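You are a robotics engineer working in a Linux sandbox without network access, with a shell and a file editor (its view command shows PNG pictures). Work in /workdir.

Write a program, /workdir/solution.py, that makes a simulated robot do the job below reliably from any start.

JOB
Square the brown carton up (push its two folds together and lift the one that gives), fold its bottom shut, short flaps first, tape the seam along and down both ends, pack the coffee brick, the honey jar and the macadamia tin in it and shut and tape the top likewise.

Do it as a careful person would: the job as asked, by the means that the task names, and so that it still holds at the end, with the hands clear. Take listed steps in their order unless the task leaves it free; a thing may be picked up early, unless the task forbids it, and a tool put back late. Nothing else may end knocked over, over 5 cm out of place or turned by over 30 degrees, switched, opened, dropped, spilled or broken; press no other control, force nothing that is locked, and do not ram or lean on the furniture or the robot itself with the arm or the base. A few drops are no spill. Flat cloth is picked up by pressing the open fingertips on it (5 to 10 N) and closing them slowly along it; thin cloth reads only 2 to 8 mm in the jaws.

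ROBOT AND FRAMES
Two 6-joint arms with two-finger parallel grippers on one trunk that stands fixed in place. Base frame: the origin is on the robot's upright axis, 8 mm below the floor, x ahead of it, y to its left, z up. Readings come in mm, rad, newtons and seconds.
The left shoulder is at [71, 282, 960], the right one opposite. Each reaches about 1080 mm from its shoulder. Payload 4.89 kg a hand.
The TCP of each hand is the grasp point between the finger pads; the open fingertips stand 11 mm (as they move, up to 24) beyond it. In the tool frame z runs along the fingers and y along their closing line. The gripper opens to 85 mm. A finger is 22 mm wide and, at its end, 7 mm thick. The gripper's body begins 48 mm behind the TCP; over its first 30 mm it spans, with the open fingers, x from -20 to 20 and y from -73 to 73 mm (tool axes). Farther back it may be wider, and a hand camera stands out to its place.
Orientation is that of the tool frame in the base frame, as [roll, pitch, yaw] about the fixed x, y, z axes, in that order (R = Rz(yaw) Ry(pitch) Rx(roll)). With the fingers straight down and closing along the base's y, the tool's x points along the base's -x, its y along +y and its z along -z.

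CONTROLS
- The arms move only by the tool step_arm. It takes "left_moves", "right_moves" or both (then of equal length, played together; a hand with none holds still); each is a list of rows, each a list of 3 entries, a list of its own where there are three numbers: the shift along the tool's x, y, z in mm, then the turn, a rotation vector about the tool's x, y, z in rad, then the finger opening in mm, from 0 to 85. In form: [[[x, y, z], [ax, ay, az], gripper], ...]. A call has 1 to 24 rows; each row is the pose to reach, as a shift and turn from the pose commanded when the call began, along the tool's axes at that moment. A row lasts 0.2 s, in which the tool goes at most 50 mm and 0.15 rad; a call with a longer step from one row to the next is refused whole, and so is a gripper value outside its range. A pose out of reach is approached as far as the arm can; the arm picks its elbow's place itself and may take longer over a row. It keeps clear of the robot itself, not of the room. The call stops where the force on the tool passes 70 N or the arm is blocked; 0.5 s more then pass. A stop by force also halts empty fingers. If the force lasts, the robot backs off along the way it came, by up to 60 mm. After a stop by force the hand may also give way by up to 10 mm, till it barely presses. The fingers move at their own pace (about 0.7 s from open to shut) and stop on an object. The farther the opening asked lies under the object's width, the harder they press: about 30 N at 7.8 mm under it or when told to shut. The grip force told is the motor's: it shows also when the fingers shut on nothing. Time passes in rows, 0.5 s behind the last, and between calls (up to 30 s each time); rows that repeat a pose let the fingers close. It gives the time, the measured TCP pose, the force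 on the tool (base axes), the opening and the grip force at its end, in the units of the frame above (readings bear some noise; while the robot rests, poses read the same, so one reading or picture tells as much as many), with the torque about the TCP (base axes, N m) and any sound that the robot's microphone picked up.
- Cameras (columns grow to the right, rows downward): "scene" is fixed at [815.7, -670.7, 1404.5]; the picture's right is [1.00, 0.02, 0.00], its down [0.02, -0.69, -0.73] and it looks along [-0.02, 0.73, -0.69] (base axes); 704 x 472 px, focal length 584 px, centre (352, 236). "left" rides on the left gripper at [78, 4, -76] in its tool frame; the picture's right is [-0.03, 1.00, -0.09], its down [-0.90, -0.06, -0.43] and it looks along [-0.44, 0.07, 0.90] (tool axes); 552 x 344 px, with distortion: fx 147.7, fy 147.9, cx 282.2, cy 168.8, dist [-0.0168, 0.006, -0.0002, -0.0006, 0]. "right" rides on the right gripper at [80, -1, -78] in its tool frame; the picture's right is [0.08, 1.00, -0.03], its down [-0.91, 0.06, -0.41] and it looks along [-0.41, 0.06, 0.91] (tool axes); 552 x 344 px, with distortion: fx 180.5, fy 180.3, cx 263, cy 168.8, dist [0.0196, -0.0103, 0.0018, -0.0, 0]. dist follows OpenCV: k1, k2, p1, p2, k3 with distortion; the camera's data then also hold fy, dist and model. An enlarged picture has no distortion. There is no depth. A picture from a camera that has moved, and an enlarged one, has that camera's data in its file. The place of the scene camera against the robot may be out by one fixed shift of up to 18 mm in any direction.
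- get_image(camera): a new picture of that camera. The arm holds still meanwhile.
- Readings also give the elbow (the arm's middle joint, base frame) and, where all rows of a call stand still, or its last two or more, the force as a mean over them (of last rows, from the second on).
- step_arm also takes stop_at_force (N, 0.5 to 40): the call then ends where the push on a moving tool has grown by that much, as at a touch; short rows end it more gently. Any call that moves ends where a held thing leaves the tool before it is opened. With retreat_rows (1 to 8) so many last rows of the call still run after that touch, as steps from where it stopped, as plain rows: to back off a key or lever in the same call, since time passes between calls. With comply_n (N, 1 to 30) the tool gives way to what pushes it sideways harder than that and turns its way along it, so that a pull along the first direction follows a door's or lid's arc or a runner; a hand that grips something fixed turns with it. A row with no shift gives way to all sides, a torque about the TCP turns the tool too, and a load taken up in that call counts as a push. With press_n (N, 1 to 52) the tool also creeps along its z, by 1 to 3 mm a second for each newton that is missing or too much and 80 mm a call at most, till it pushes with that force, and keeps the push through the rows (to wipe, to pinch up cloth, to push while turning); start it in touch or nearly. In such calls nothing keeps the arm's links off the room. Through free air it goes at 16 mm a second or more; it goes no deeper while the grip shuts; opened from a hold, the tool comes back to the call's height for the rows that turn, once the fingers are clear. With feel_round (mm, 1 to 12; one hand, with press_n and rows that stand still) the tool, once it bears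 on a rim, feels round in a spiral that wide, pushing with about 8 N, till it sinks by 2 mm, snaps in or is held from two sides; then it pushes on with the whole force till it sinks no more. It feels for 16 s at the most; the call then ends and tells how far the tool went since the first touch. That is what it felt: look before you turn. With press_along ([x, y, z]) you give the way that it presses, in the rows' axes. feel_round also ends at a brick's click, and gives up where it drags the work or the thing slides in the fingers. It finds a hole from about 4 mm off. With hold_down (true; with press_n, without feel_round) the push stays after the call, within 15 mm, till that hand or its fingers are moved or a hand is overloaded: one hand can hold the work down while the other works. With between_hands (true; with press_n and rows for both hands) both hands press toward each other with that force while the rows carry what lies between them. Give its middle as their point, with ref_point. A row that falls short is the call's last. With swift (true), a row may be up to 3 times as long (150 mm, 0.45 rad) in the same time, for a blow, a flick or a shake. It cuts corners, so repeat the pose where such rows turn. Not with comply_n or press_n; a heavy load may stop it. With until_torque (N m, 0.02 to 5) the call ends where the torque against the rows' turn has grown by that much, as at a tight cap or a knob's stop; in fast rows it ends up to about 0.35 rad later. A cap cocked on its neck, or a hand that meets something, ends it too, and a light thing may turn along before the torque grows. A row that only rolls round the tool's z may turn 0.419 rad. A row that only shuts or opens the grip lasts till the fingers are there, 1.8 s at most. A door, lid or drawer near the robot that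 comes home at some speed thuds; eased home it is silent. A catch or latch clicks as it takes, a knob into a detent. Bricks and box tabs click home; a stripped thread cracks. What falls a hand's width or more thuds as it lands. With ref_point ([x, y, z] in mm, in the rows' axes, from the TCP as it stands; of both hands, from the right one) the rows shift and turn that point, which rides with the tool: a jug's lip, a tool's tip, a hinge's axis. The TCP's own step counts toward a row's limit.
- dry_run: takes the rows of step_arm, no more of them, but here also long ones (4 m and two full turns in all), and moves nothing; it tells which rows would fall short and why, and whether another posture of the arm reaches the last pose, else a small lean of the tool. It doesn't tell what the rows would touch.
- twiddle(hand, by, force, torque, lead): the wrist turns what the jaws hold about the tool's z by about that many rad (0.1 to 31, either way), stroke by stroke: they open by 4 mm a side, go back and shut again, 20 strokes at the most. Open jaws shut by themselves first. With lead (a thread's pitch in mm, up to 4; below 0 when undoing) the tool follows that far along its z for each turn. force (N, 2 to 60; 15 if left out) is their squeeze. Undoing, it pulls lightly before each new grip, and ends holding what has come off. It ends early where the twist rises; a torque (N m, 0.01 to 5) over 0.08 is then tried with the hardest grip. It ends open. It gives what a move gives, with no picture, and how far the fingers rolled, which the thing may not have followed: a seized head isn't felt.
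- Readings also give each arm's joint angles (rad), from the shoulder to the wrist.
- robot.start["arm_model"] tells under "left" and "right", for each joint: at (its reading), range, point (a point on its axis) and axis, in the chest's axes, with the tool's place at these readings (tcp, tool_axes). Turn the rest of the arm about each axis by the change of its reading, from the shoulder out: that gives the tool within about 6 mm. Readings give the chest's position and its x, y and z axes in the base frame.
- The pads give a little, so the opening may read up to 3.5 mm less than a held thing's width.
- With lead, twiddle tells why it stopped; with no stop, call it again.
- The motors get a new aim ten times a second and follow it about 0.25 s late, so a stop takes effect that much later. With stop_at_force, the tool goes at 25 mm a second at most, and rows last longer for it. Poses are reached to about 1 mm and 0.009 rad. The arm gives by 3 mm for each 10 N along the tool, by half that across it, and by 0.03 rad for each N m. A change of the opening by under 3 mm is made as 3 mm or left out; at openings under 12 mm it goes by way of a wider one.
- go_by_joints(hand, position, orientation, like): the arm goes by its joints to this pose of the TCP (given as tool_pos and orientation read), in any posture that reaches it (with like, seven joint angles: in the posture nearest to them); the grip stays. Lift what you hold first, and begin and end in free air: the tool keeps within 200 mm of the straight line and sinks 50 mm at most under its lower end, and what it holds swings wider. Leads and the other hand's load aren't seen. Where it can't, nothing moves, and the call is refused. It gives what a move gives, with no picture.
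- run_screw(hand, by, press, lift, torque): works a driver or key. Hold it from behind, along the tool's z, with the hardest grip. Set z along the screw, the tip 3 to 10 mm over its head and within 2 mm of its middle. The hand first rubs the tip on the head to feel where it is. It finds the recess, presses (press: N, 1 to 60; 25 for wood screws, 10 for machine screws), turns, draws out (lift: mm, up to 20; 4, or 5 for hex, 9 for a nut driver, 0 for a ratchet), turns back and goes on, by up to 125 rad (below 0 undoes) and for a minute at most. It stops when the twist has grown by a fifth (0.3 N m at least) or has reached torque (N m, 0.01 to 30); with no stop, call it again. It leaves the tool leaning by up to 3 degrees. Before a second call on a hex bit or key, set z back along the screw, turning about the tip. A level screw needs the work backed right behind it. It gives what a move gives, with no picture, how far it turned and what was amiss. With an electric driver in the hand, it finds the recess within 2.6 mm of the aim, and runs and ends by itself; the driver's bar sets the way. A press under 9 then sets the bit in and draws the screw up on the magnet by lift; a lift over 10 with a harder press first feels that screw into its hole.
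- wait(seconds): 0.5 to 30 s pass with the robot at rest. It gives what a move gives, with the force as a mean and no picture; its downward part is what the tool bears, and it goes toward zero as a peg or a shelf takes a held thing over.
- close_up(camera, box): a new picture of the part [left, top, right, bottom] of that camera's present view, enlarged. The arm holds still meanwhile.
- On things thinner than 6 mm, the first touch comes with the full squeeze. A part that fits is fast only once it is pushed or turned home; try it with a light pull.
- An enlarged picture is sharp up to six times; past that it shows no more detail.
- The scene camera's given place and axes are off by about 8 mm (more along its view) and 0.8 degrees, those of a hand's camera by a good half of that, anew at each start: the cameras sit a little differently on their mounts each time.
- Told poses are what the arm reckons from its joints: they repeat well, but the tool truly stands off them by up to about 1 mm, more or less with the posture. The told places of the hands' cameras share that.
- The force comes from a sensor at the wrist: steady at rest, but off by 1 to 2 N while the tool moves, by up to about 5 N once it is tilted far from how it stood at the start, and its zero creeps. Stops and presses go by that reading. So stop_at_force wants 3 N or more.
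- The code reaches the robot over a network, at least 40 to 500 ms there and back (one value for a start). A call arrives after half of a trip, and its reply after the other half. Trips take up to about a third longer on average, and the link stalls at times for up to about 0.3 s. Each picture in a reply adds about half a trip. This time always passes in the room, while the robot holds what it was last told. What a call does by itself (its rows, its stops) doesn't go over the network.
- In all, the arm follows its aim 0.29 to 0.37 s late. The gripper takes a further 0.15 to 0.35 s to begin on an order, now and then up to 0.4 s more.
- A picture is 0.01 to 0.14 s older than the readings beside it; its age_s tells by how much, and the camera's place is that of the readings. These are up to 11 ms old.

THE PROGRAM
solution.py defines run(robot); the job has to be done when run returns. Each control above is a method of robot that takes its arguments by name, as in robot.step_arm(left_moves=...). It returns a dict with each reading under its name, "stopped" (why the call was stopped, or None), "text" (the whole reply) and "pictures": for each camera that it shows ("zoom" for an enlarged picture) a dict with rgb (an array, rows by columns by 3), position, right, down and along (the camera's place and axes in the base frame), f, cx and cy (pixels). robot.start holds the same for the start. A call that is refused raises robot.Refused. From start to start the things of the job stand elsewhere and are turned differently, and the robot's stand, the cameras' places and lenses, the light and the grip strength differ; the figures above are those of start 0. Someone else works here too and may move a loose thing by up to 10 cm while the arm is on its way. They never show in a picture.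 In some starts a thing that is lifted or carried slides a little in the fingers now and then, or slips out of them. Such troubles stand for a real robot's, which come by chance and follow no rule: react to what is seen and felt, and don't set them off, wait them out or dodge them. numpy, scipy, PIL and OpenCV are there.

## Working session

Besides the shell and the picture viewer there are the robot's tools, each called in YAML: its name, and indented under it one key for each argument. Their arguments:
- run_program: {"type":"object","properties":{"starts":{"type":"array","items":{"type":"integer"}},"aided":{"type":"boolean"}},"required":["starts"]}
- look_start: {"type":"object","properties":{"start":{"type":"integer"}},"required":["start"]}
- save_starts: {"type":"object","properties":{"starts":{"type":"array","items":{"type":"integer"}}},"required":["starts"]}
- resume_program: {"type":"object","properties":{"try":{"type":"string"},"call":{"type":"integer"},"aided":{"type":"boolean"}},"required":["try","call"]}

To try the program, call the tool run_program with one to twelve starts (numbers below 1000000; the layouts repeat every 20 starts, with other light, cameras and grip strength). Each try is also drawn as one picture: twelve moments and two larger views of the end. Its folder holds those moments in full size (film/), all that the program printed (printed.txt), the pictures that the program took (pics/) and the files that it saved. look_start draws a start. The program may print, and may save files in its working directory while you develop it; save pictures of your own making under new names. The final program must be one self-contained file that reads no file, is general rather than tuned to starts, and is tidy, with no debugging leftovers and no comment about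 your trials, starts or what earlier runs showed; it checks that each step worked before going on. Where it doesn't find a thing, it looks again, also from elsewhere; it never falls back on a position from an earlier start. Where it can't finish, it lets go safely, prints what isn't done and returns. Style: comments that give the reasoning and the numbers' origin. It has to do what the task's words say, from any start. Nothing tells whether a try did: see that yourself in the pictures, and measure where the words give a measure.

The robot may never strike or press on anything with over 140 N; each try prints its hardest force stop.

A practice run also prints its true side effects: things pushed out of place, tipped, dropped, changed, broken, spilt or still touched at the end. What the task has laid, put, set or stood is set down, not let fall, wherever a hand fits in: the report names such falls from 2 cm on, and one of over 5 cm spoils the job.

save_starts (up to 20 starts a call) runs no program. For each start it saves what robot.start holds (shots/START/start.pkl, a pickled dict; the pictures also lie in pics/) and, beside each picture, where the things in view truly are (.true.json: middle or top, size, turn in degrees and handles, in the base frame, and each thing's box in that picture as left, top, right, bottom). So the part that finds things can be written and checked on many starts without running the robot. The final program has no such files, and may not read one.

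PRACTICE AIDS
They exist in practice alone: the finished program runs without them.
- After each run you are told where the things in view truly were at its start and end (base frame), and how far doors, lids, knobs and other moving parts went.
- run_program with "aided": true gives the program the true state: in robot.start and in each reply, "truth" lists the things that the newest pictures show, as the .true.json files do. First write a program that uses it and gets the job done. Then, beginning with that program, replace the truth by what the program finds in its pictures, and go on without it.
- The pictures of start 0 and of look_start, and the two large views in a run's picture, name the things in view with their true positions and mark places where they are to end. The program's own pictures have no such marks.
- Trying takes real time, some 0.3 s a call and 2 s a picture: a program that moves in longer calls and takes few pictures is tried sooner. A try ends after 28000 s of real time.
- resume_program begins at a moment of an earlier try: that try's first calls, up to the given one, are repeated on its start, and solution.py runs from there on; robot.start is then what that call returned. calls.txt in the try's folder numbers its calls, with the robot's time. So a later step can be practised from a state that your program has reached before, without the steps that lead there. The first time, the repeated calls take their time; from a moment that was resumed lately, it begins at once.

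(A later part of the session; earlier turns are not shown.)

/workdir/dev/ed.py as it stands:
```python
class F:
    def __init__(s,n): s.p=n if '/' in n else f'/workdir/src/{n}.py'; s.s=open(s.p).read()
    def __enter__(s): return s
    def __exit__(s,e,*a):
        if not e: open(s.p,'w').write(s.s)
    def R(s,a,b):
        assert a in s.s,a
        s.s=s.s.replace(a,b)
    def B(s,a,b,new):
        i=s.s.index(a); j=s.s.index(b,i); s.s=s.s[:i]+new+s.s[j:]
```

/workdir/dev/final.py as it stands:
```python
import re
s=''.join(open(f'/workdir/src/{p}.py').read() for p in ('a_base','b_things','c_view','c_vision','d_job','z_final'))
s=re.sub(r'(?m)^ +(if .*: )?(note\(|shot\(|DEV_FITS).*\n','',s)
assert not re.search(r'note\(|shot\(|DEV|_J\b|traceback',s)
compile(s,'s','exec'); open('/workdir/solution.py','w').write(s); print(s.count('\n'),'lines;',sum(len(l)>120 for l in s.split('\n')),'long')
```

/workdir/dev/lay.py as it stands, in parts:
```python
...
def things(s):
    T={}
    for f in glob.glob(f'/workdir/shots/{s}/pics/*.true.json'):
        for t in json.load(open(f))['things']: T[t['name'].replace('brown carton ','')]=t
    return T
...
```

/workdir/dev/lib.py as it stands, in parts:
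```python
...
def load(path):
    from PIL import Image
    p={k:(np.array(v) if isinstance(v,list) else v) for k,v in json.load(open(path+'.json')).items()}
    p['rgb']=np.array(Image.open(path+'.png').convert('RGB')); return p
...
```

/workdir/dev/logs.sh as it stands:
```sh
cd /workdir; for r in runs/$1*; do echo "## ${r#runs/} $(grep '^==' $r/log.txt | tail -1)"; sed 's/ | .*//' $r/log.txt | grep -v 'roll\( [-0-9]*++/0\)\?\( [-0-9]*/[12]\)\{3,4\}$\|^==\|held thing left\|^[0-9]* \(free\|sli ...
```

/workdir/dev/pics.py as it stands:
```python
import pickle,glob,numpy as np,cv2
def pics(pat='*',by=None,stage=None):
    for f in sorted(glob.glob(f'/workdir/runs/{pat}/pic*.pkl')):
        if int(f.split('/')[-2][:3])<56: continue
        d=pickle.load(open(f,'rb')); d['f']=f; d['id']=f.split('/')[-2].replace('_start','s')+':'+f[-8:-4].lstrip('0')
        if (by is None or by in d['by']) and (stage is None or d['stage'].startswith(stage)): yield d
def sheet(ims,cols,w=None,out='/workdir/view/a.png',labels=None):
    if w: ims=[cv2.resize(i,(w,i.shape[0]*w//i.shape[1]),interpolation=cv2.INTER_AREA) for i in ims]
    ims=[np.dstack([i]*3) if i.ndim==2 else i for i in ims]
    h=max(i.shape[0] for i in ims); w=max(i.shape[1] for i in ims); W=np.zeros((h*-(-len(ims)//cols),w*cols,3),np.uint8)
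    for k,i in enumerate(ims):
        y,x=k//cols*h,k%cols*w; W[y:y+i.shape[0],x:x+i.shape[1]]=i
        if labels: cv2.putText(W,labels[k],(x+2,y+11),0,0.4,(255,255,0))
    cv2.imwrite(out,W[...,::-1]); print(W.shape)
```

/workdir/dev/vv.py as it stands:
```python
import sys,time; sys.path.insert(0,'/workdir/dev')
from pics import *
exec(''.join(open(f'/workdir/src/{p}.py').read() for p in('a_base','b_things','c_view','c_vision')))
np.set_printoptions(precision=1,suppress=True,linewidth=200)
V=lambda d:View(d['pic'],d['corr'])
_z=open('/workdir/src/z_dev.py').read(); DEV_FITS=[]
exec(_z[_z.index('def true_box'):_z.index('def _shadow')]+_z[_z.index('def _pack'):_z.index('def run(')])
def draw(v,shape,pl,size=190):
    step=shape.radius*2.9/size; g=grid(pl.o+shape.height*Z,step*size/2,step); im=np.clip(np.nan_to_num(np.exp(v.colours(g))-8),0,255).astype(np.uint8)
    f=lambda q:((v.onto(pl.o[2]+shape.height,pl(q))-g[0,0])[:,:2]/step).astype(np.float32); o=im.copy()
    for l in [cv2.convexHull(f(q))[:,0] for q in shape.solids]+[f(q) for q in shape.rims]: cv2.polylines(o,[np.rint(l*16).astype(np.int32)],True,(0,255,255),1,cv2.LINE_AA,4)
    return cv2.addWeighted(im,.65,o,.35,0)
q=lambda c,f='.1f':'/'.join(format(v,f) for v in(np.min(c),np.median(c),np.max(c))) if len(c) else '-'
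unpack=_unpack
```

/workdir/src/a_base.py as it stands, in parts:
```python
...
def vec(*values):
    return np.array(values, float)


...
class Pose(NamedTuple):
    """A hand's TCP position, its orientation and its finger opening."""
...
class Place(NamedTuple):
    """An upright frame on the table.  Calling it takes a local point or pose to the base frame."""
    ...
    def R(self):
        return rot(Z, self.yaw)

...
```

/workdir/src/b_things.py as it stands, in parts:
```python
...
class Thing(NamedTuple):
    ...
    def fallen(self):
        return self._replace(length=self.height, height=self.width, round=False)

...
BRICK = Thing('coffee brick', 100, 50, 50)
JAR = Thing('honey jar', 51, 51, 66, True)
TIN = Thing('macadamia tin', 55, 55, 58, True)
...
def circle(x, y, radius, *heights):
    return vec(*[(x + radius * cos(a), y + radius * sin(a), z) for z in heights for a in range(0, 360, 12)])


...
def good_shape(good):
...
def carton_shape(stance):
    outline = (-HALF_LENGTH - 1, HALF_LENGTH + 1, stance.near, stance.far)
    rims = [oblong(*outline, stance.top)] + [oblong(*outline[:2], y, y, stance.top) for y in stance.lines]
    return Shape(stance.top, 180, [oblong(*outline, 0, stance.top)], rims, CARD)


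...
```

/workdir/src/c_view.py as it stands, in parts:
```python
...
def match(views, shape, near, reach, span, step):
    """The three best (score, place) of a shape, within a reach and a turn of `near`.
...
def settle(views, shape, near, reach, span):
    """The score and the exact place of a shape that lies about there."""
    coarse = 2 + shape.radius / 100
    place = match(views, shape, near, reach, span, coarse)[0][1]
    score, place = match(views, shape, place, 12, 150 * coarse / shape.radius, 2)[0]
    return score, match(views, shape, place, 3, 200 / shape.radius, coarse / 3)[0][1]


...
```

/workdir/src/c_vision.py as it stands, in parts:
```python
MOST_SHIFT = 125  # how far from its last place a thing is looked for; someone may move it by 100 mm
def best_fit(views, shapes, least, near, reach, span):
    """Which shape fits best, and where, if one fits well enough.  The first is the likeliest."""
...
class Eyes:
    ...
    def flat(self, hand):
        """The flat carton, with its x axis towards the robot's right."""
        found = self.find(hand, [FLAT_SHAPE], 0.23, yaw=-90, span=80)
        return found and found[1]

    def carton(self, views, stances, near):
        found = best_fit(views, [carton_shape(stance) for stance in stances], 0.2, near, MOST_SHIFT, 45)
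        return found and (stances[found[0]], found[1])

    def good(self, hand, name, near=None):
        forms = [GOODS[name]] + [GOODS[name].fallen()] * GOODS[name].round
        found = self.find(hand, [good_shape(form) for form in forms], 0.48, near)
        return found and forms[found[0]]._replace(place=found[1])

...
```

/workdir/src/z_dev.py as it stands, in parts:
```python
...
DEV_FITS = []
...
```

run_program:
  starts: [21,22,23,25,36]
  aided: true

```text
start 21: the program ran to its end; ended at 1007 s after 557 calls; force stops 0; side effects: none; picture: runs/066_start21/film.png
truly, at the start (base frame, mm): brown carton middle [833.0, -103.0, 748.0], turned -79.0 degrees; coffee brick middle [865.0, 186.0, 771.0], turned -40.0 degrees; brown carton inside top [789.0, -112.0, 825.0], turned -79.0 degrees; honey jar middle [874.0, 291.0, 779.0], turned -46.0 degrees; macadamia tin middle [683.0, 143.0, 775.0], turned 77.0 degrees; brown carton back bottom flap middle [774.0, -267.0, 757.0], turned to 0.0 degrees (shut 90.0, open 0.0); brown carton front bottom flap middle [746.0, -120.0, 748.0], turned to 0.0 degrees (shut 90.0, open 0.0); brown carton left bottom flap middle [744.0, -89.0, 755.0], turned to 0.0 degrees (shut 90.0, open 0.0); brown carton back wall middle [861.0, -251.0, 757.0], turned to 178.0 degrees (shut 90.0, open 0.0); brown carton left wall middle [828.0, -74.0, 755.0], turned to 2.0 degrees (shut 90.0, open 0.0); brown carton back top flap middle [948.0, -234.0, 757.0], turned to 0.0 degrees (shut 90.0, open 0.0)
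truly, at the end (base frame, mm): brown carton middle [878.0, 17.0, 799.0], turned -57.0 degrees; coffee brick middle [822.0, -24.0, 778.0], turned 2.0 degrees; brown carton inside top [813.0, -25.0, 754.0], turned -57.0 degrees; honey jar middle [840.0, -86.0, 787.0], turned -132.0 degrees; macadamia tin middle [790.0, 36.0, 783.0], turned -174.0 degrees; brown carton left top flap middle [776.0, 32.0, 846.0], turned to 90.0 degrees (shut 90.0, open 0.0); brown carton left wall middle [755.0, 64.0, 799.0], turned to 89.7 degrees (shut 90.0, open 0.0); red tape gun middle [894.0, -508.0, 775.0], turned 8.0 degrees; brown carton front top flap middle [846.0, -4.0, 849.0], turned to 90.3 degrees (shut 90.0, open 0.0); brown carton back top flap middle [781.0, -47.0, 849.0], turned to 90.3 degrees (shut 90.0, open 0.0); brown carton left bottom flap middle [776.0, 32.0, 752.0], turned to 89.7 degrees (shut 90.0, open 0.0); brown carton right top flap middle [851.0, -83.0, 846.0], turned to 90.0 degrees (shut 90.0, open 0.0); brown carton back wall middle [750.0, -68.0, 799.0], turned to 90.3 degrees (shut 90.0, open 0.0); brown carton front bottom flap middle [846.0, -4.0, 748.0], turned to 90.0 degrees (shut 90.0, open 0.0)
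truly, parts that move: brown carton back bottom flap turns from 90 (shut) to 0 (open) degrees: 0 at the start, -0.3 to 90.3 on the way, 90 at the end; brown carton front bottom flap turns from 90 (shut) to 0 (open) degrees: 0 at the start, 0 to 90.3 on the way, 90 at the end; brown carton left bottom flap turns from 90 (shut) to 0 (open) degrees: 0 at the start, 0 to 90 on the way, 89.7 at the end; brown carton back wall turns from 90 (shut) to 0 (open) degrees: 178 at the start, 45.1 to 178 on the way, 90.3 at the end; brown carton left wall turns from 90 (shut) to 0 (open) degrees: 2 at the start, 2 to 134.9 on the way, 89.7 at the end; brown carton back top flap turns from 90 (shut) to 0 (open) degrees: 0 at the start, 0 to 90.3 on the way, 90.3 at the end; brown carton front top flap turns from 90 (shut) to 0 (open) degrees: 0 at the start, -0.3 to 90.3 on the way, 90.3 at the end; brown carton left top flap turns from 90 (shut) to 0 (open) degrees: 0 at the start, 0 to 90.6 on the way, 90 at the end

start 22: the program ran to its end; ended at 1341 s after 689 calls; force stops 0; side effects: none; picture: runs/066_start22/film.png
truly, at the start (base frame, mm): brown carton middle [781.0, 54.0, 736.0], turned -100.0 degrees; coffee brick middle [982.0, 121.0, 759.0], turned 39.0 degrees; brown carton inside top [737.0, 62.0, 812.0], turned -100.0 degrees; honey jar middle [755.0, 301.0, 767.0], turned 167.0 degrees; macadamia tin middle [825.0, 204.0, 763.0], turned 177.0 degrees; brown carton back bottom flap middle [667.0, -77.0, 745.0], turned to 0.0 degrees (shut 90.0, open 0.0); brown carton back wall middle [754.0, -93.0, 745.0], turned to 178.0 degrees (shut 90.0, open 0.0); brown carton back top flap middle [842.0, -109.0, 745.0], turned to 0.0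 degrees (shut 90.0, open 0.0); brown carton front bottom flap middle [694.0, 70.0, 736.0], turned to 0.0 degrees (shut 90.0, open 0.0); red tape gun middle [837.0, -361.0, 763.0], turned -30.0 degrees; brown carton left bottom flap middle [703.0, 99.0, 742.0], turned to 0.0 degrees (shut 90.0, open 0.0); brown carton left wall middle [787.0, 84.0, 742.0], turned to 2.0 degrees (shut 90.0, open 0.0)
truly, at the end (base frame, mm): brown carton middle [878.0, 18.0, 786.0], turned -57.0 degrees; coffee brick middle [820.0, -21.0, 766.0], turned 0.0 degrees; brown carton inside top [814.0, -24.0, 742.0], turned -57.0 degrees; honey jar middle [839.0, -82.0, 774.0], turned 83.0 degrees; macadamia tin middle [790.0, 43.0, 770.0], turned -119.0 degrees; brown carton left top flap middle [776.0, 33.0, 833.0], turned to 90.0 degrees (shut 90.0, open 0.0); red tape gun middle [839.0, -363.0, 763.0], turned -30.0 degrees; brown carton left wall middle [755.0, 65.0, 786.0], turned to 89.5 degrees (shut 90.0, open 0.0); brown carton front top flap middle [846.0, -3.0, 837.0], turned to 90.3 degrees (shut 90.0, open 0.0); brown carton back top flap middle [782.0, -46.0, 837.0], turned to 90.3 degrees (shut 90.0, open 0.0); brown carton left bottom flap middle [776.0, 33.0, 739.0], turned to 89.7 degrees (shut 90.0, open 0.0); brown carton right top flap middle [851.0, -82.0, 833.0], turned to 90.0 degrees (shut 90.0, open 0.0); brown carton back wall middle [750.0, -67.0, 786.0], turned to 90.5 degrees (shut 90.0, open 0.0); brown carton front bottom flap middle [846.0, -3.0, 736.0], turned to 90.0 degrees (shut 90.0, open 0.0)
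truly, parts that move: brown carton back bottom flap turns from 90 (shut) to 0 (open) degrees: 0 at the start, -0.1 to 90.3 on the way, 90 at the end; brown carton back wall turns from 90 (shut) to 0 (open) degrees: 178 at the start, 45 to 178 on the way, 90.5 at the end; brown carton back top flap turns from 90 (shut) to 0 (open) degrees: 0 at the start, 0 to 90.3 on the way, 90.3 at the end; brown carton front bottom flap turns from 90 (shut) to 0 (open) degrees: 0 at the start, 0 to 90.3 on the way, 90 at the end; brown carton left bottom flap turns from 90 (shut) to 0 (open) degrees: 0 at the start, 0 to 91.6 on the way, 89.7 at the end; brown carton left wall turns from 90 (shut) to 0 (open) degrees: 2 at the start, 2 to 135 on the way, 89.5 at the end; brown carton left top flap turns from 90 (shut) to 0 (open) degrees: 0 at the start, 0 to 91 on the way, 90 at the end; brown carton front top flap turns from 90 (shut) to 0 (open) degrees: 0 at the start, -0.6 to 90.3 on the way, 90.3 at the end

start 23: the program ran to its end; ended at 1262 s after 601 calls; force stops 0; side effects: none; picture: runs/066_start23/film.png
truly, at the start (base frame, mm): brown carton middle [818.0, -220.0, 735.0], turned -81.0 degrees; coffee brick middle [1037.0, 107.0, 758.0], turned 65.0 degrees; brown carton inside top [774.0, -227.0, 812.0], turned -81.0 degrees; honey jar middle [850.0, 18.0, 766.0], turned 121.0 degrees; macadamia tin middle [850.0, 164.0, 762.0], turned -151.0 degrees; brown carton front bottom flap middle [731.0, -234.0, 735.0], turned to 0.0 degrees (shut 90.0, open 0.0); brown carton left bottom flap middle [730.0, -204.0, 742.0], turned to 0.0 degrees (shut 90.0, open 0.0); brown carton back bottom flap middle [755.0, -382.0, 744.0], turned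 to 0.0 degrees (shut 90.0, open 0.0); brown carton right bottom flap middle [763.0, -411.0, 738.0], turned to -0.0 degrees (shut 90.0, open 0.0); brown carton left wall middle [814.0, -190.0, 742.0], turned to 2.0 degrees (shut 90.0, open 0.0); brown carton back wall middle [842.0, -368.0, 744.0], turned to 178.0 degrees (shut 90.0, open 0.0); brown carton right wall middle [847.0, -398.0, 738.0], turned to 2.0 degrees (shut 90.0, open 0.0)
truly, at the end (base frame, mm): brown carton middle [877.0, 17.0, 786.0], turned -57.0 degrees; coffee brick middle [822.0, -24.0, 766.0], turned -178.0 degrees; honey jar middle [841.0, -86.0, 774.0], turned 50.0 degrees; macadamia tin middle [790.0, 37.0, 770.0], turned -72.0 degrees; brown carton left top flap middle [776.0, 31.0, 833.0], turned to 90.0 degrees (shut 90.0, open 0.0); brown carton left wall middle [754.0, 63.0, 786.0], turned to 89.1 degrees (shut 90.0, open 0.0); red tape gun middle [835.0, -585.0, 762.0], turned 0.0 degrees; brown carton front top flap middle [845.0, -4.0, 836.0], turned to 90.3 degrees (shut 90.0, open 0.0); brown carton back top flap middle [782.0, -48.0, 836.0], turned to 90.3 degrees (shut 90.0, open 0.0); brown carton left bottom flap middle [776.0, 31.0, 739.0], turned to 89.7 degrees (shut 90.0, open 0.0); brown carton right top flap middle [851.0, -84.0, 833.0], turned to 90.0 degrees (shut 90.0, open 0.0); brown carton back wall middle [750.0, -69.0, 786.0], turned to 90.9 degrees (shut 90.0, open 0.0); brown carton front bottom flap middle [845.0, -4.0, 735.0], turned to 90.0 degrees (shut 90.0, open 0.0)
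truly, parts that move: brown carton front bottom flap turns from 90 (shut) to 0 (open) degrees: 0 at the start, 0 to 90.3 on the way, 90 at the end; brown carton left bottom flap turns from 90 (shut) to 0 (open) degrees: 0 at the start, 0 to 91.1 on the way, 89.7 at the end; brown carton back bottom flap turns from 90 (shut) to 0 (open) degrees: 0 at the start, -0.5 to 90.3 on the way, 90 at the end; brown carton right bottom flap turns from 90 (shut) to 0 (open) degrees: -0 at the start, -0 to 91.1 on the way, 89.7 at the end; brown carton left wall turns from 90 (shut) to 0 (open) degrees: 2 at the start, 2 to 135 on the way, 89.1 at the end; brown carton back wall turns from 90 (shut) to 0 (open) degrees: 178 at the start, 45 to 178 on the way, 90.9 at the end; brown carton right wall turns from 90 (shut) to 0 (open) degrees: 2 at the start, 2 to 135 on the way, 89.1 at the end; brown carton left top flap turns from 90 (shut) to 0 (open) degrees: 0 at the start, 0 to 90.4 on the way, 90 at the end

start 25: the program ran to its end; ended at 1109 s after 576 calls; force stops 0; side effects: none; picture: runs/066_start25/film.png
truly, at the start (base frame, mm): coffee brick middle [933.0, 181.0, 767.0], turned -12.0 degrees; brown carton inside top [797.0, -137.0, 820.0], turned -117.0 degrees; honey jar middle [774.0, 53.0, 775.0], turned 77.0 degrees; macadamia tin middle [779.0, 184.0, 771.0], turned 48.0 degrees; brown carton back bottom flap middle [689.0, -249.0, 753.0], turned to 0.0 degrees (shut 90.0, open 0.0); brown carton right bottom flap middle [679.0, -278.0, 746.0], turned to -0.0 degrees (shut 90.0, open 0.0); brown carton back wall middle [768.0, -290.0, 753.0], turned to 178.0 degrees (shut 90.0, open 0.0); brown carton right wall middle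 [754.0, -317.0, 746.0], turned to 2.0 degrees (shut 90.0, open 0.0); brown carton back top flap middle [847.0, -331.0, 753.0], turned to 0.0 degrees (shut 90.0, open 0.0); brown carton front bottom flap middle [758.0, -116.0, 744.0], turned to 0.0 degrees (shut 90.0, open 0.0); brown carton left bottom flap middle [775.0, -91.0, 750.0], turned to 0.0 degrees (shut 90.0, open 0.0); brown carton left wall middle [851.0, -130.0, 750.0], turned to 2.0 degrees (shut 90.0, open 0.0); red tape gun middle [859.0, -468.0, 771.0], turned -8.0 degrees; brown carton front top flap middle [916.0, -198.0, 744.0], turned to 0.0 degrees (shut 90.0, open 0.0); brown carton left top flap middle [926.0, -169.0, 750.0], turned to 0.0 degrees (shut 90.0, open 0.0)
truly, at the end (base frame, mm): brown carton middle [879.0, 18.0, 794.0], turned -57.0 degrees; coffee brick middle [821.0, -20.0, 774.0], turned 2.0 degrees; brown carton inside top [815.0, -24.0, 750.0], turned -57.0 degrees; honey jar middle [840.0, -82.0, 782.0], turned 5.0 degrees; macadamia tin middle [791.0, 38.0, 778.0], turned 157.0 degrees; red tape gun middle [858.0, -466.0, 771.0], turned -5.0 degrees; brown carton left top flap middle [776.0, 33.0, 841.0], turned to 90.0 degrees (shut 90.0, open 0.0); brown carton left wall middle [755.0, 65.0, 794.0], turned to 90.3 degrees (shut 90.0, open 0.0); brown carton front top flap middle [847.0, -3.0, 845.0], turned to 90.3 degrees (shut 90.0, open 0.0); brown carton back top flap middle [782.0, -45.0, 845.0], turned to 90.3 degrees (shut 90.0, open 0.0); brown carton left bottom flap middle [776.0, 33.0, 747.0], turned to 89.7 degrees (shut 90.0, open 0.0); brown carton right top flap middle [852.0, -81.0, 841.0], turned to 90.0 degrees (shut 90.0, open 0.0); brown carton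 back wall middle [750.0, -66.0, 794.0], turned to 89.7 degrees (shut 90.0, open 0.0); brown carton front bottom flap middle [847.0, -3.0, 744.0], turned to 90.0 degrees (shut 90.0, open 0.0)
truly, parts that move: brown carton back bottom flap turns from 90 (shut) to 0 (open) degrees: 0 at the start, 0 to 90.3 on the way, 90 at the end; brown carton right bottom flap turns from 90 (shut) to 0 (open) degrees: -0 at the start, -0 to 90.8 on the way, 89.7 at the end; brown carton back wall turns from 90 (shut) to 0 (open) degrees: 178 at the start, 45 to 178 on the way, 89.7 at the end; brown carton right wall turns from 90 (shut) to 0 (open) degrees: 2 at the start, 2 to 135 on the way, 90.3 at the end; brown carton back top flap turns from 90 (shut) to 0 (open) degrees: 0 at the start, 0 to 90.3 on the way, 90.3 at the end; brown carton front bottom flap turns from 90 (shut) to 0 (open) degrees: 0 at the start, 0 to 90.3 on the way, 90 at the end; brown carton left bottom flap turns from 90 (shut) to 0 (open) degrees: 0 at the start, 0 to 90.2 on the way, 89.7 at the end; brown carton left wall turns from 90 (shut) to 0 (open) degrees: 2 at the start, 2 to 135 on the way, 90.3 at the end

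start 36: the program ran to its end; ended at 1048 s after 593 calls; force stops 0; side effects: none; picture: runs/066_start36/film.png
truly, at the start (base frame, mm): brown carton middle [775.0, -93.0, 743.0], turned -97.0 degrees; coffee brick middle [1018.0, 64.0, 766.0], turned -81.0 degrees; brown carton inside top [731.0, -88.0, 820.0], turned -97.0 degrees; honey jar middle [888.0, 73.0, 774.0], turned -94.0 degrees; macadamia tin middle [715.0, 173.0, 770.0], turned -65.0 degrees; brown carton back bottom flap middle [669.0, -231.0, 752.0], turned to 0.0 degrees (shut 90.0, open 0.0); brown carton right bottom flap middle [670.0, -262.0, 746.0], turned to -0.0 degrees (shut 90.0, open 0.0); brown carton front bottom flap middle [687.0, -83.0, 743.0], turned to 0.0 degrees (shut 90.0, open 0.0); brown carton left bottom flap middle [694.0, -53.0, 750.0], turned to 0.0 degrees (shut 90.0, open 0.0); brown carton back wall middle [757.0, -242.0, 752.0], turned to 178.0 degrees (shut 90.0, open 0.0); brown carton right wall middle [754.0, -272.0, 746.0], turned to 2.0 degrees (shut 90.0, open 0.0); brown carton left wall middle [779.0, -63.0, 750.0], turned to 2.0 degrees (shut 90.0, open 0.0); brown carton back top flap middle [846.0, -252.0, 752.0], turned to 0.0 degrees (shut 90.0, open 0.0); brown carton right top flap middle [838.0, -282.0, 746.0], turned to -0.0 degrees (shut 90.0, open 0.0)
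truly, at the end (base frame, mm): brown carton middle [877.0, 19.0, 794.0], turned -57.0 degrees; coffee brick middle [821.0, -21.0, 774.0], turned 2.0 degrees; brown carton inside top [813.0, -23.0, 749.0], turned -57.0 degrees; honey jar middle [839.0, -83.0, 782.0], turned -166.0 degrees; macadamia tin middle [791.0, 38.0, 778.0], turned 42.0 degrees; red tape gun middle [768.0, -561.0, 770.0], turned -40.0 degrees; brown carton left top flap middle [775.0, 34.0, 841.0], turned to 90.0 degrees (shut 90.0, open 0.0); brown carton left wall middle [754.0, 66.0, 794.0], turned to 90.0 degrees (shut 90.0, open 0.0); brown carton front top flap middle [845.0, -2.0, 844.0], turned to 90.3 degrees (shut 90.0, open 0.0); brown carton back top flap middle [781.0, -45.0, 844.0], turned to 90.3 degrees (shut 90.0, open 0.0); brown carton left bottom flap middle [775.0, 34.0, 747.0], turned to 89.7 degrees (shut 90.0, open 0.0); brown carton right top flap middle [851.0, -81.0, 841.0], turned to 90.0 degrees (shut 90.0, open 0.0); brown carton back wall middle [749.0, -66.0, 794.0], turned to 90.0 degrees (shut 90.0, open 0.0); brown carton front bottom flap middle [845.0, -2.0, 743.0], turned to 90.0 degrees (shut 90.0, open 0.0)
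truly, parts that move: brown carton back bottom flap turns from 90 (shut) to 0 (open) degrees: 0 at the start, 0 to 90.3 on the way, 90 at the end; brown carton right bottom flap turns from 90 (shut) to 0 (open) degrees: -0 at the start, -0 to 90 on the way, 89.7 at the end; brown carton front bottom flap turns from 90 (shut) to 0 (open) degrees: 0 at the start, 0 to 90.3 on the way, 90 at the end; brown carton left bottom flap turns from 90 (shut) to 0 (open) degrees: 0 at the start, 0 to 90.3 on the way, 89.7 at the end; brown carton back wall turns from 90 (shut) to 0 (open) degrees: 178 at the start, 45 to 178 on the way, 90 at the end; brown carton right wall turns from 90 (shut) to 0 (open) degrees: 2 at the start, 2 to 135 on the way, 90 at the end; brown carton left wall turns from 90 (shut) to 0 (open) degrees: 2 at the start, 2 to 135 on the way, 90 at the end; brown carton back top flap turns from 90 (shut) to 0 (open) degrees: 0 at the start, 0 to 90.3 on the way, 90.3 at the end
```

```bash
cd /workdir && sh dev/logs.sh 066
```

```text
## 066_start21 == end at call 557 t=1006.8
32 table 1.0 0.0 -0.9 ;83 dragged (847,-178,-79) (822,-85,-90);279 taped 26.6 41.8;281 taped 59.9 60.0;282 taped 59.4 60.3;363 packed -0.4 [ 2.9 5.6 32. ];391 packed -0.6 [-64.3 13.1 36. ];420 packed -1.2 [ 64.3 -14.1 40. ];553 taped 29.5 43.4;555 taped 61.5 62.2;556 taped 58.5 59.7;

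## 066_start22 == end at call 689 t=1341.0
32 table 0.3 1.4 2.7 ;83 dragged (767,-20,-100) (822,-50,-90);293 taped 32.5 49.5;295 taped 65.2 66.1;296 taped 56.6 58.7;pack_good: the left hand is empty; trying again.;364 trouble pack_good:1250 take:1051 grasp:311; see[382] brick (988,381,-95) true (990,383,-92) 0.69; see[384] brick (988,381,-95) true (990,383,-92) 0.69;396 dragged (988,381,-95) (983,321,-70);pack_good: the left hand is empty; trying again.;406 trouble pack_good:1249 put_aside:1095 take:1053; see[427] brick None true (983,341,-76) 0.07 0.07 0.06;463 packed -0.2 [ 2.3 5.2 31.7];491 packed 2.2 [-67.3 14.4 35.7];pack_good: the left hand is empty; trying again.;508 trouble pack_good:1250 take:1053 move:262; see[529] jar None true (748,301,169) 0.29 0.22 0.24;551 packed -0.3 [ 65.6 -13.4 39.7];685 taped 27.2 48.1;687 taped 67.2 68.5;688 taped 64.4 66.7;

## 066_start23 == end at call 601 t=1261.8
32 table 0.9 1.0 0.3 ;83 dragged (830,-295,-80) (822,-85,-90);98 dragged (821,-97,-90) (822,-85,-90);292 taped 23.0 35.1;294 taped 43.2 43.4;295 taped 43.5 44.0;369 dragged (1035,107,66) (999,155,16); see[395] box177 (800,-57,-96) true (792,-55,-92) 0.43;405 packed -0.4 [ 2.9 5.4 32.1]; see[423] box177 (801,-56,-94) true (792,-55,-92) 0.45;433 packed -0.1 [-65.3 14.3 36.1];462 packed -1.2 [ 64.2 -13.4 40.1];597 taped 18.5 28.0;599 taped 46.2 47.3;600 taped 47.3 48.2;

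## 066_start25 == end at call 576 t=1108.8
32 table 0.1 -1.4 2.0 ;98 dragged (801,-224,-117) (822,-85,-90);299 taped 20.3 31.8;301 taped 43.9 45.5;302 taped 43.1 44.3;382 packed -0.5 [ 1.9 5.6 31.9];410 packed -1.0 [-63.4 12.4 35.9];439 packed -1.1 [ 63.6 -13.2 39.9];572 taped 26.7 32.4;574 taped 41.2 44.0;575 taped 42.1 42.5;

## 066_start36 == end at call 593 t=1048.1
 see[34] jar (887,72,0) true (888,73,-94) 0.68 0.55;34 table 0.8 -1.7 -0.6 ; see[55] jar (888,72,0) true (888,73,-94) 0.68 0.55; see[59] jar None true (888,73,-94) 0.34 0.24 0.33; see[63] jar (888,71,0) true (888,73,-94) 0.68 0.43;92 dragged (766,-169,-97) (822,-85,-90);288 taped 17.2 35.8;290 taped 64.9 65.2;291 taped 69.8 70.7;367 dragged (1015,62,-81) (967,98,-81);401 packed -0.1 [ 1.8 5.7 32.2];429 packed 0.7 [-64.5 12.4 36.2]; see[440] jar (890,214,0) true (890,216,-80) 0.68 0.49;459 packed -0.4 [ 63.5 -13.1 40.2];589 taped 16.9 38.2;591 taped 65.9 69.1;592 taped 63.8 67.8;
```

```bash
cd /workdir && cat > /tmp/a.py <<'E'
import sys; sys.path.insert(0,'/workdir/dev')
from vv import *
ds=list(pics('066_start23',by='taped'))
d=pickle.load(open('/workdir/runs/066_start36/pic0056.pkl','rb'))
sheet([d['pic']['rgb'] for d in ds]+[d['pic']['rgb']],4,300,labels=[d['id'] for d in ds+[d]])
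v=V(d); P=Pose(*d['pose']['left']); sg=P.R@vec(-.2,0,1); c=P.p+P.R@vec(80,0,-80); z=d['table']
near,reach=Place(c+sg*(z-c[2])/sg[2],0),.75*(c[2]-z)
for f in (JAR,JAR.fallen()):
    s=good_shape(f); print([(round(float(a),2),p.o[:2].round()) for a,p in match([v],s,near,reach,180,2.5+s.radius/100)])
import lay
print([ [t['centre'][:2] for n,t in {**lay.things(s),**lay.things(s+20)}.items() if 'mug' in n] for s in range(20)])
print({n for s in range(40) for n in lay.things(s) if 'carton' not in n})
E
python3 /tmp/a.py; ls runs/066_start23/pics | tail -5; ls runs/066_start23/pics | wc -l
```

```text
657_zoom.png
659_zoom.json
659_zoom.png
660_zoom.json
660_zoom.png
296Traceback (most recent call last):
  File "/tmp/a.py", line 5, in <module>
    sheet([d['pic']['rgb'] for d in ds]+[d['pic']['rgb']],4,300,labels=[d['id'] for d in ds+[d]])
                                                                        ~^^^^^^
KeyError: 'id'
```

View /workdir/view/a.png

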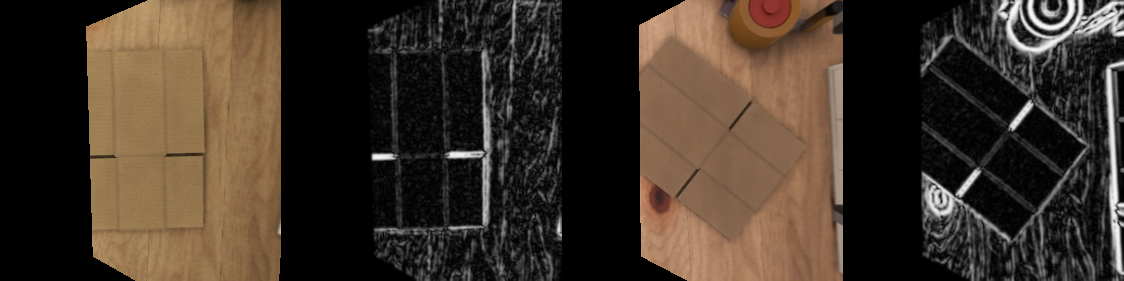

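```bash
cd /workdir && sed -i "s/d\['id'\] for d in ds+/d.get('id','') for d in ds+/" /tmp/a.py && python3 /tmp/a.py
```

```text
(752, 1200, 3)
[(0.52, array([713., 394.])), (0.46, array([1060.,   41.])), (0.43, array([887.,  72.]))]
[(0.43, array([717., 421.])), (0.37, array([1099.,   27.])), (0.37, array([761., 476.]))]
[[], [], [], [], [], [], [], [], [], [], [], [], [], [], [], [], [], [], [], []]
{'macadamia tin', 'front top flap', 'coffee brick', 'left top flap', 'back bottom flap', 'honey jar', 'left wall', 'back wall', 'left bottom flap', 'right wall', 'right bottom flap', 'front bottom flap', 'red tape gun', 'right top flap', 'back top flap', 'inside'}
```

View /workdir/view/a.png

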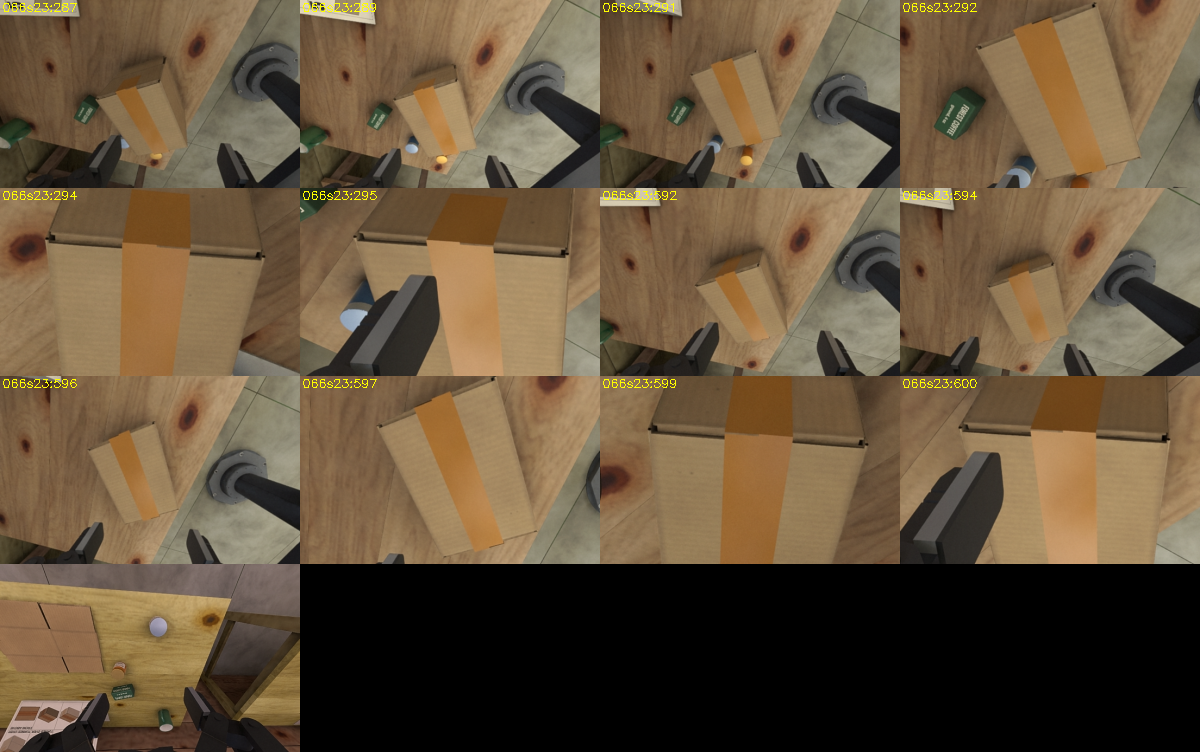

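```bash
cd /workdir && cat > /tmp/e.py <<'E'
from ed import F
with F('c_view') as f:
    f.R("The three best (score","The four best (score")
    f.R("    for _ in range(3):\n        row, column","    for _ in range(4):\n        row, column")
with F('c_vision') as f:
    f.B("def best_fit(","class Eyes",'''def best_fit(views, shapes, near, reach, span):
    """The score, the index and the place of the shape that fits best.  The first shape is the likeliest."""
    fits = [settle(views, shape, near, reach, span) for shape in shapes]
    DEV_FITS.append(fits)
    return max((score * (0.85 if i else 1), i, place) for i, (score, place) in enumerate(fits))


''')
    f.B("        peaks = [peak for shape","    def flat(",'''        step, fits = 2.5 + shapes[0].radius / 100, []
        peaks = [peak for shape in shapes for peak in match([view], shape, near, reach, span, step)]
        for _, place in sorted(peaks, key=lambda peak: -peak[0])[:5]:
            view = self.view(hand, place(circle(0, 0, shapes[0].radius + 20, 0, shapes[0].height)))
            fits.append(best_fit([view], shapes, place, 30, 90 if shapes[0].radius < 100 else 20))
            if fits[-1][0] > least + 0.1:  # beyond doubt
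                break
        score, index, place = max(fits, key=lambda fit: fit[0])
        return (index, place) if score > least else None

''')
    f.B("        found = best_fit(views, [carton","    def good(",'''        """Which of the stances the erected carton has, and its place."""
        score, index, place = best_fit(views, [carton_shape(stance) for stance in stances], near, MOST_SHIFT, 45)
        return (stances[index], place) if score > 0.2 else None

''')
with F('b_things') as f:
    f.R("(BRICK, TIN, JAR)}","(BRICK, JAR, TIN)}")
    f.B("    TIN.name: ((-64","}\n",'''    JAR.name: ((-10, -13, 190, 150), (35, -13, 120, 150), (64, -12, 70, 150), (64, -11, 20, 150)),
    TIN.name: ((-64, 13, 190, -30), (-64, 13, 20, -31)),
''')
with F('d_job') as f:
    f.R("(good.height - 14)","(good.height - 13)")
    f.R("self.carton.o) > 14:","self.carton.o) > 20:")
with F('z_dev') as f:
    f.R("if not r or odd or len(sc) > 1 or","if not r or odd or len(sc) > 3 or")
E
PYTHONPATH=dev python3 /tmp/e.py; python3 dev/final.py; awk 'length>120{print FILENAME":"FNR": "$0}' src/{a_base,b_things,c_view,c_vision,d_job}.py | grep -v 'note(' | sed 's/src.//; s/  */ /g' | cut -c1-110
```

```text
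1553 lines; 28 long
a_base.py:148: parts += [(x, half + 31, -48) for x in (-20, 20)] + [(x, 20, z) for x in (64, 98) for z in (-60
b_things.py:66: GUN_OUTLINE = np.array([(-153, -31, 0), (-153, -9, 0), (-2, 45, 0), (36, 62, 0), (74, 45, 0), 
b_things.py:95: PAINTS = {BRICK.name: ((0.03, -0.6), (1, 0.02)), JAR.name: ((-0.7, -2), (0, -0.33)), TIN.name:
b_things.py:106: return Shape(good.height, 180, [oblong(-x, x, -y, y, 0, good.height)], [oblong(-x, x, -y, y, 
b_things.py:116: [oblong(-180, 180, -50, 50, 10), oblong(-33, -27, 52, 126, 12), oblong(-33, -27, -126, -52, 1
c_view.py:76: correction = least_squares(lambda c: np.append(meet(c)[1], c / np.repeat((4, 0.4), 3)), correcti
c_view.py:122: cv2.line(edges, np.rint(16 * a).astype(int), np.rint(16 * b).astype(int), (cos(doubled), sin(do
c_view.py:131: return [cv2.matchTemplate(field, edges, cv2.TM_CCORR) * np.minimum(1, 0.2 + 1.5 * cv2.matchTemp
c_vision.py:50: near, reach = Place(camera + sight * (self.table - camera[2]) / sight[2], yaw), 0.75 * (camera
d_job.py:71: for y, x in {'left': ((120, 790), (330, 690), (-40, 700)), 'right': ((-260, 780), (-600, 800), (-
d_job.py:98: arms.travel(right=within_reach('right', Pose(near((x, y, min(top + 200, 430))), attitude(camera, 
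d_job.py:155: for camera, lean, x, y in ((90, 0, -30, 0), (135, -15, -30, 50), (270, 0, -30, 0), (225, 10, -50
d_job.py:235: things.append(Thing('carton', 2 * HALF_LENGTH + 10, 2 * HALF_WIDTH + 10, self.stance.top, place=
d_job.py:329: options.append((norm(there.place.o - good.place.o) + abs(camera - 180) - 5 * gap - 30 * room, th
d_job.py:393: arms.move(left=[left_fold(-20, 27).up(10), clear] + arms.swing('left', outside.up(150).moved(tub
d_job.py:417: arms.travel(**{hand: within_reach(hand, place(beside_ends(hand, self.stance.top + 50, 70, FREE +
d_job.py:418: arms.ease(**{hand: [place(beside_ends(hand, height + up, pitch, FREE + up / 2)) for up in (30, 0
d_job.py:458: self.by_the_ends(*[(self.carton.towards(goal, part), height + 1, 85, TIGHT) for part in steps(0,
d_job.py:504: way = [self.carton(Pose(vec(x, y, floor + lift), attitude(camera, lean), held.g)) for x, y, lift
d_job.py:595: if reachable('right', pose, pose.back(100)) and roll_of('right', pose) * roll_of('right', pose.b
d_job.py:627: tipped = [within_reach('right', held.turned(rot(place.R[:, 0], -part * tilt), edge)) for part in
d_job.py:630: return arms.move(right=[within_reach('right', arms.aim['right'].back(40).up(z)) for z in (0, 130
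d_job.py:632: lifting = [place(Pose(vec(tail[0] + x, tail[1], z), attitude(camera), 0)) for x, z in ((15, 120)
d_job.py:638: laying = [self.spot(830, -420, 20)(Pose(vec(GUN_TAIL[0] + x, GUN_TAIL[1], z), attitude(camera, x
d_job.py:742: arms.move(left=[hold.up(30), hold.up(60).back(60), box(Pose(vec(-330, 230, crease + 220), attitu
d_job.py:744: arms.move(right=[gun_at(-104, top + 8, 25), gun_at(-end, top + 6, 50, 10), gun_at(-end - 14, cre
d_job.py:766: arms.move(left=[hold.up(30), hold.up(60).back(70), box(Pose(vec(-330, 230, crease + 220), attitu
d_job.py:791: views = {hand: Pose(vec(230 * side, 0, top + 140), attitude(90 - 90 * side, 10), 85) for hand, s
```

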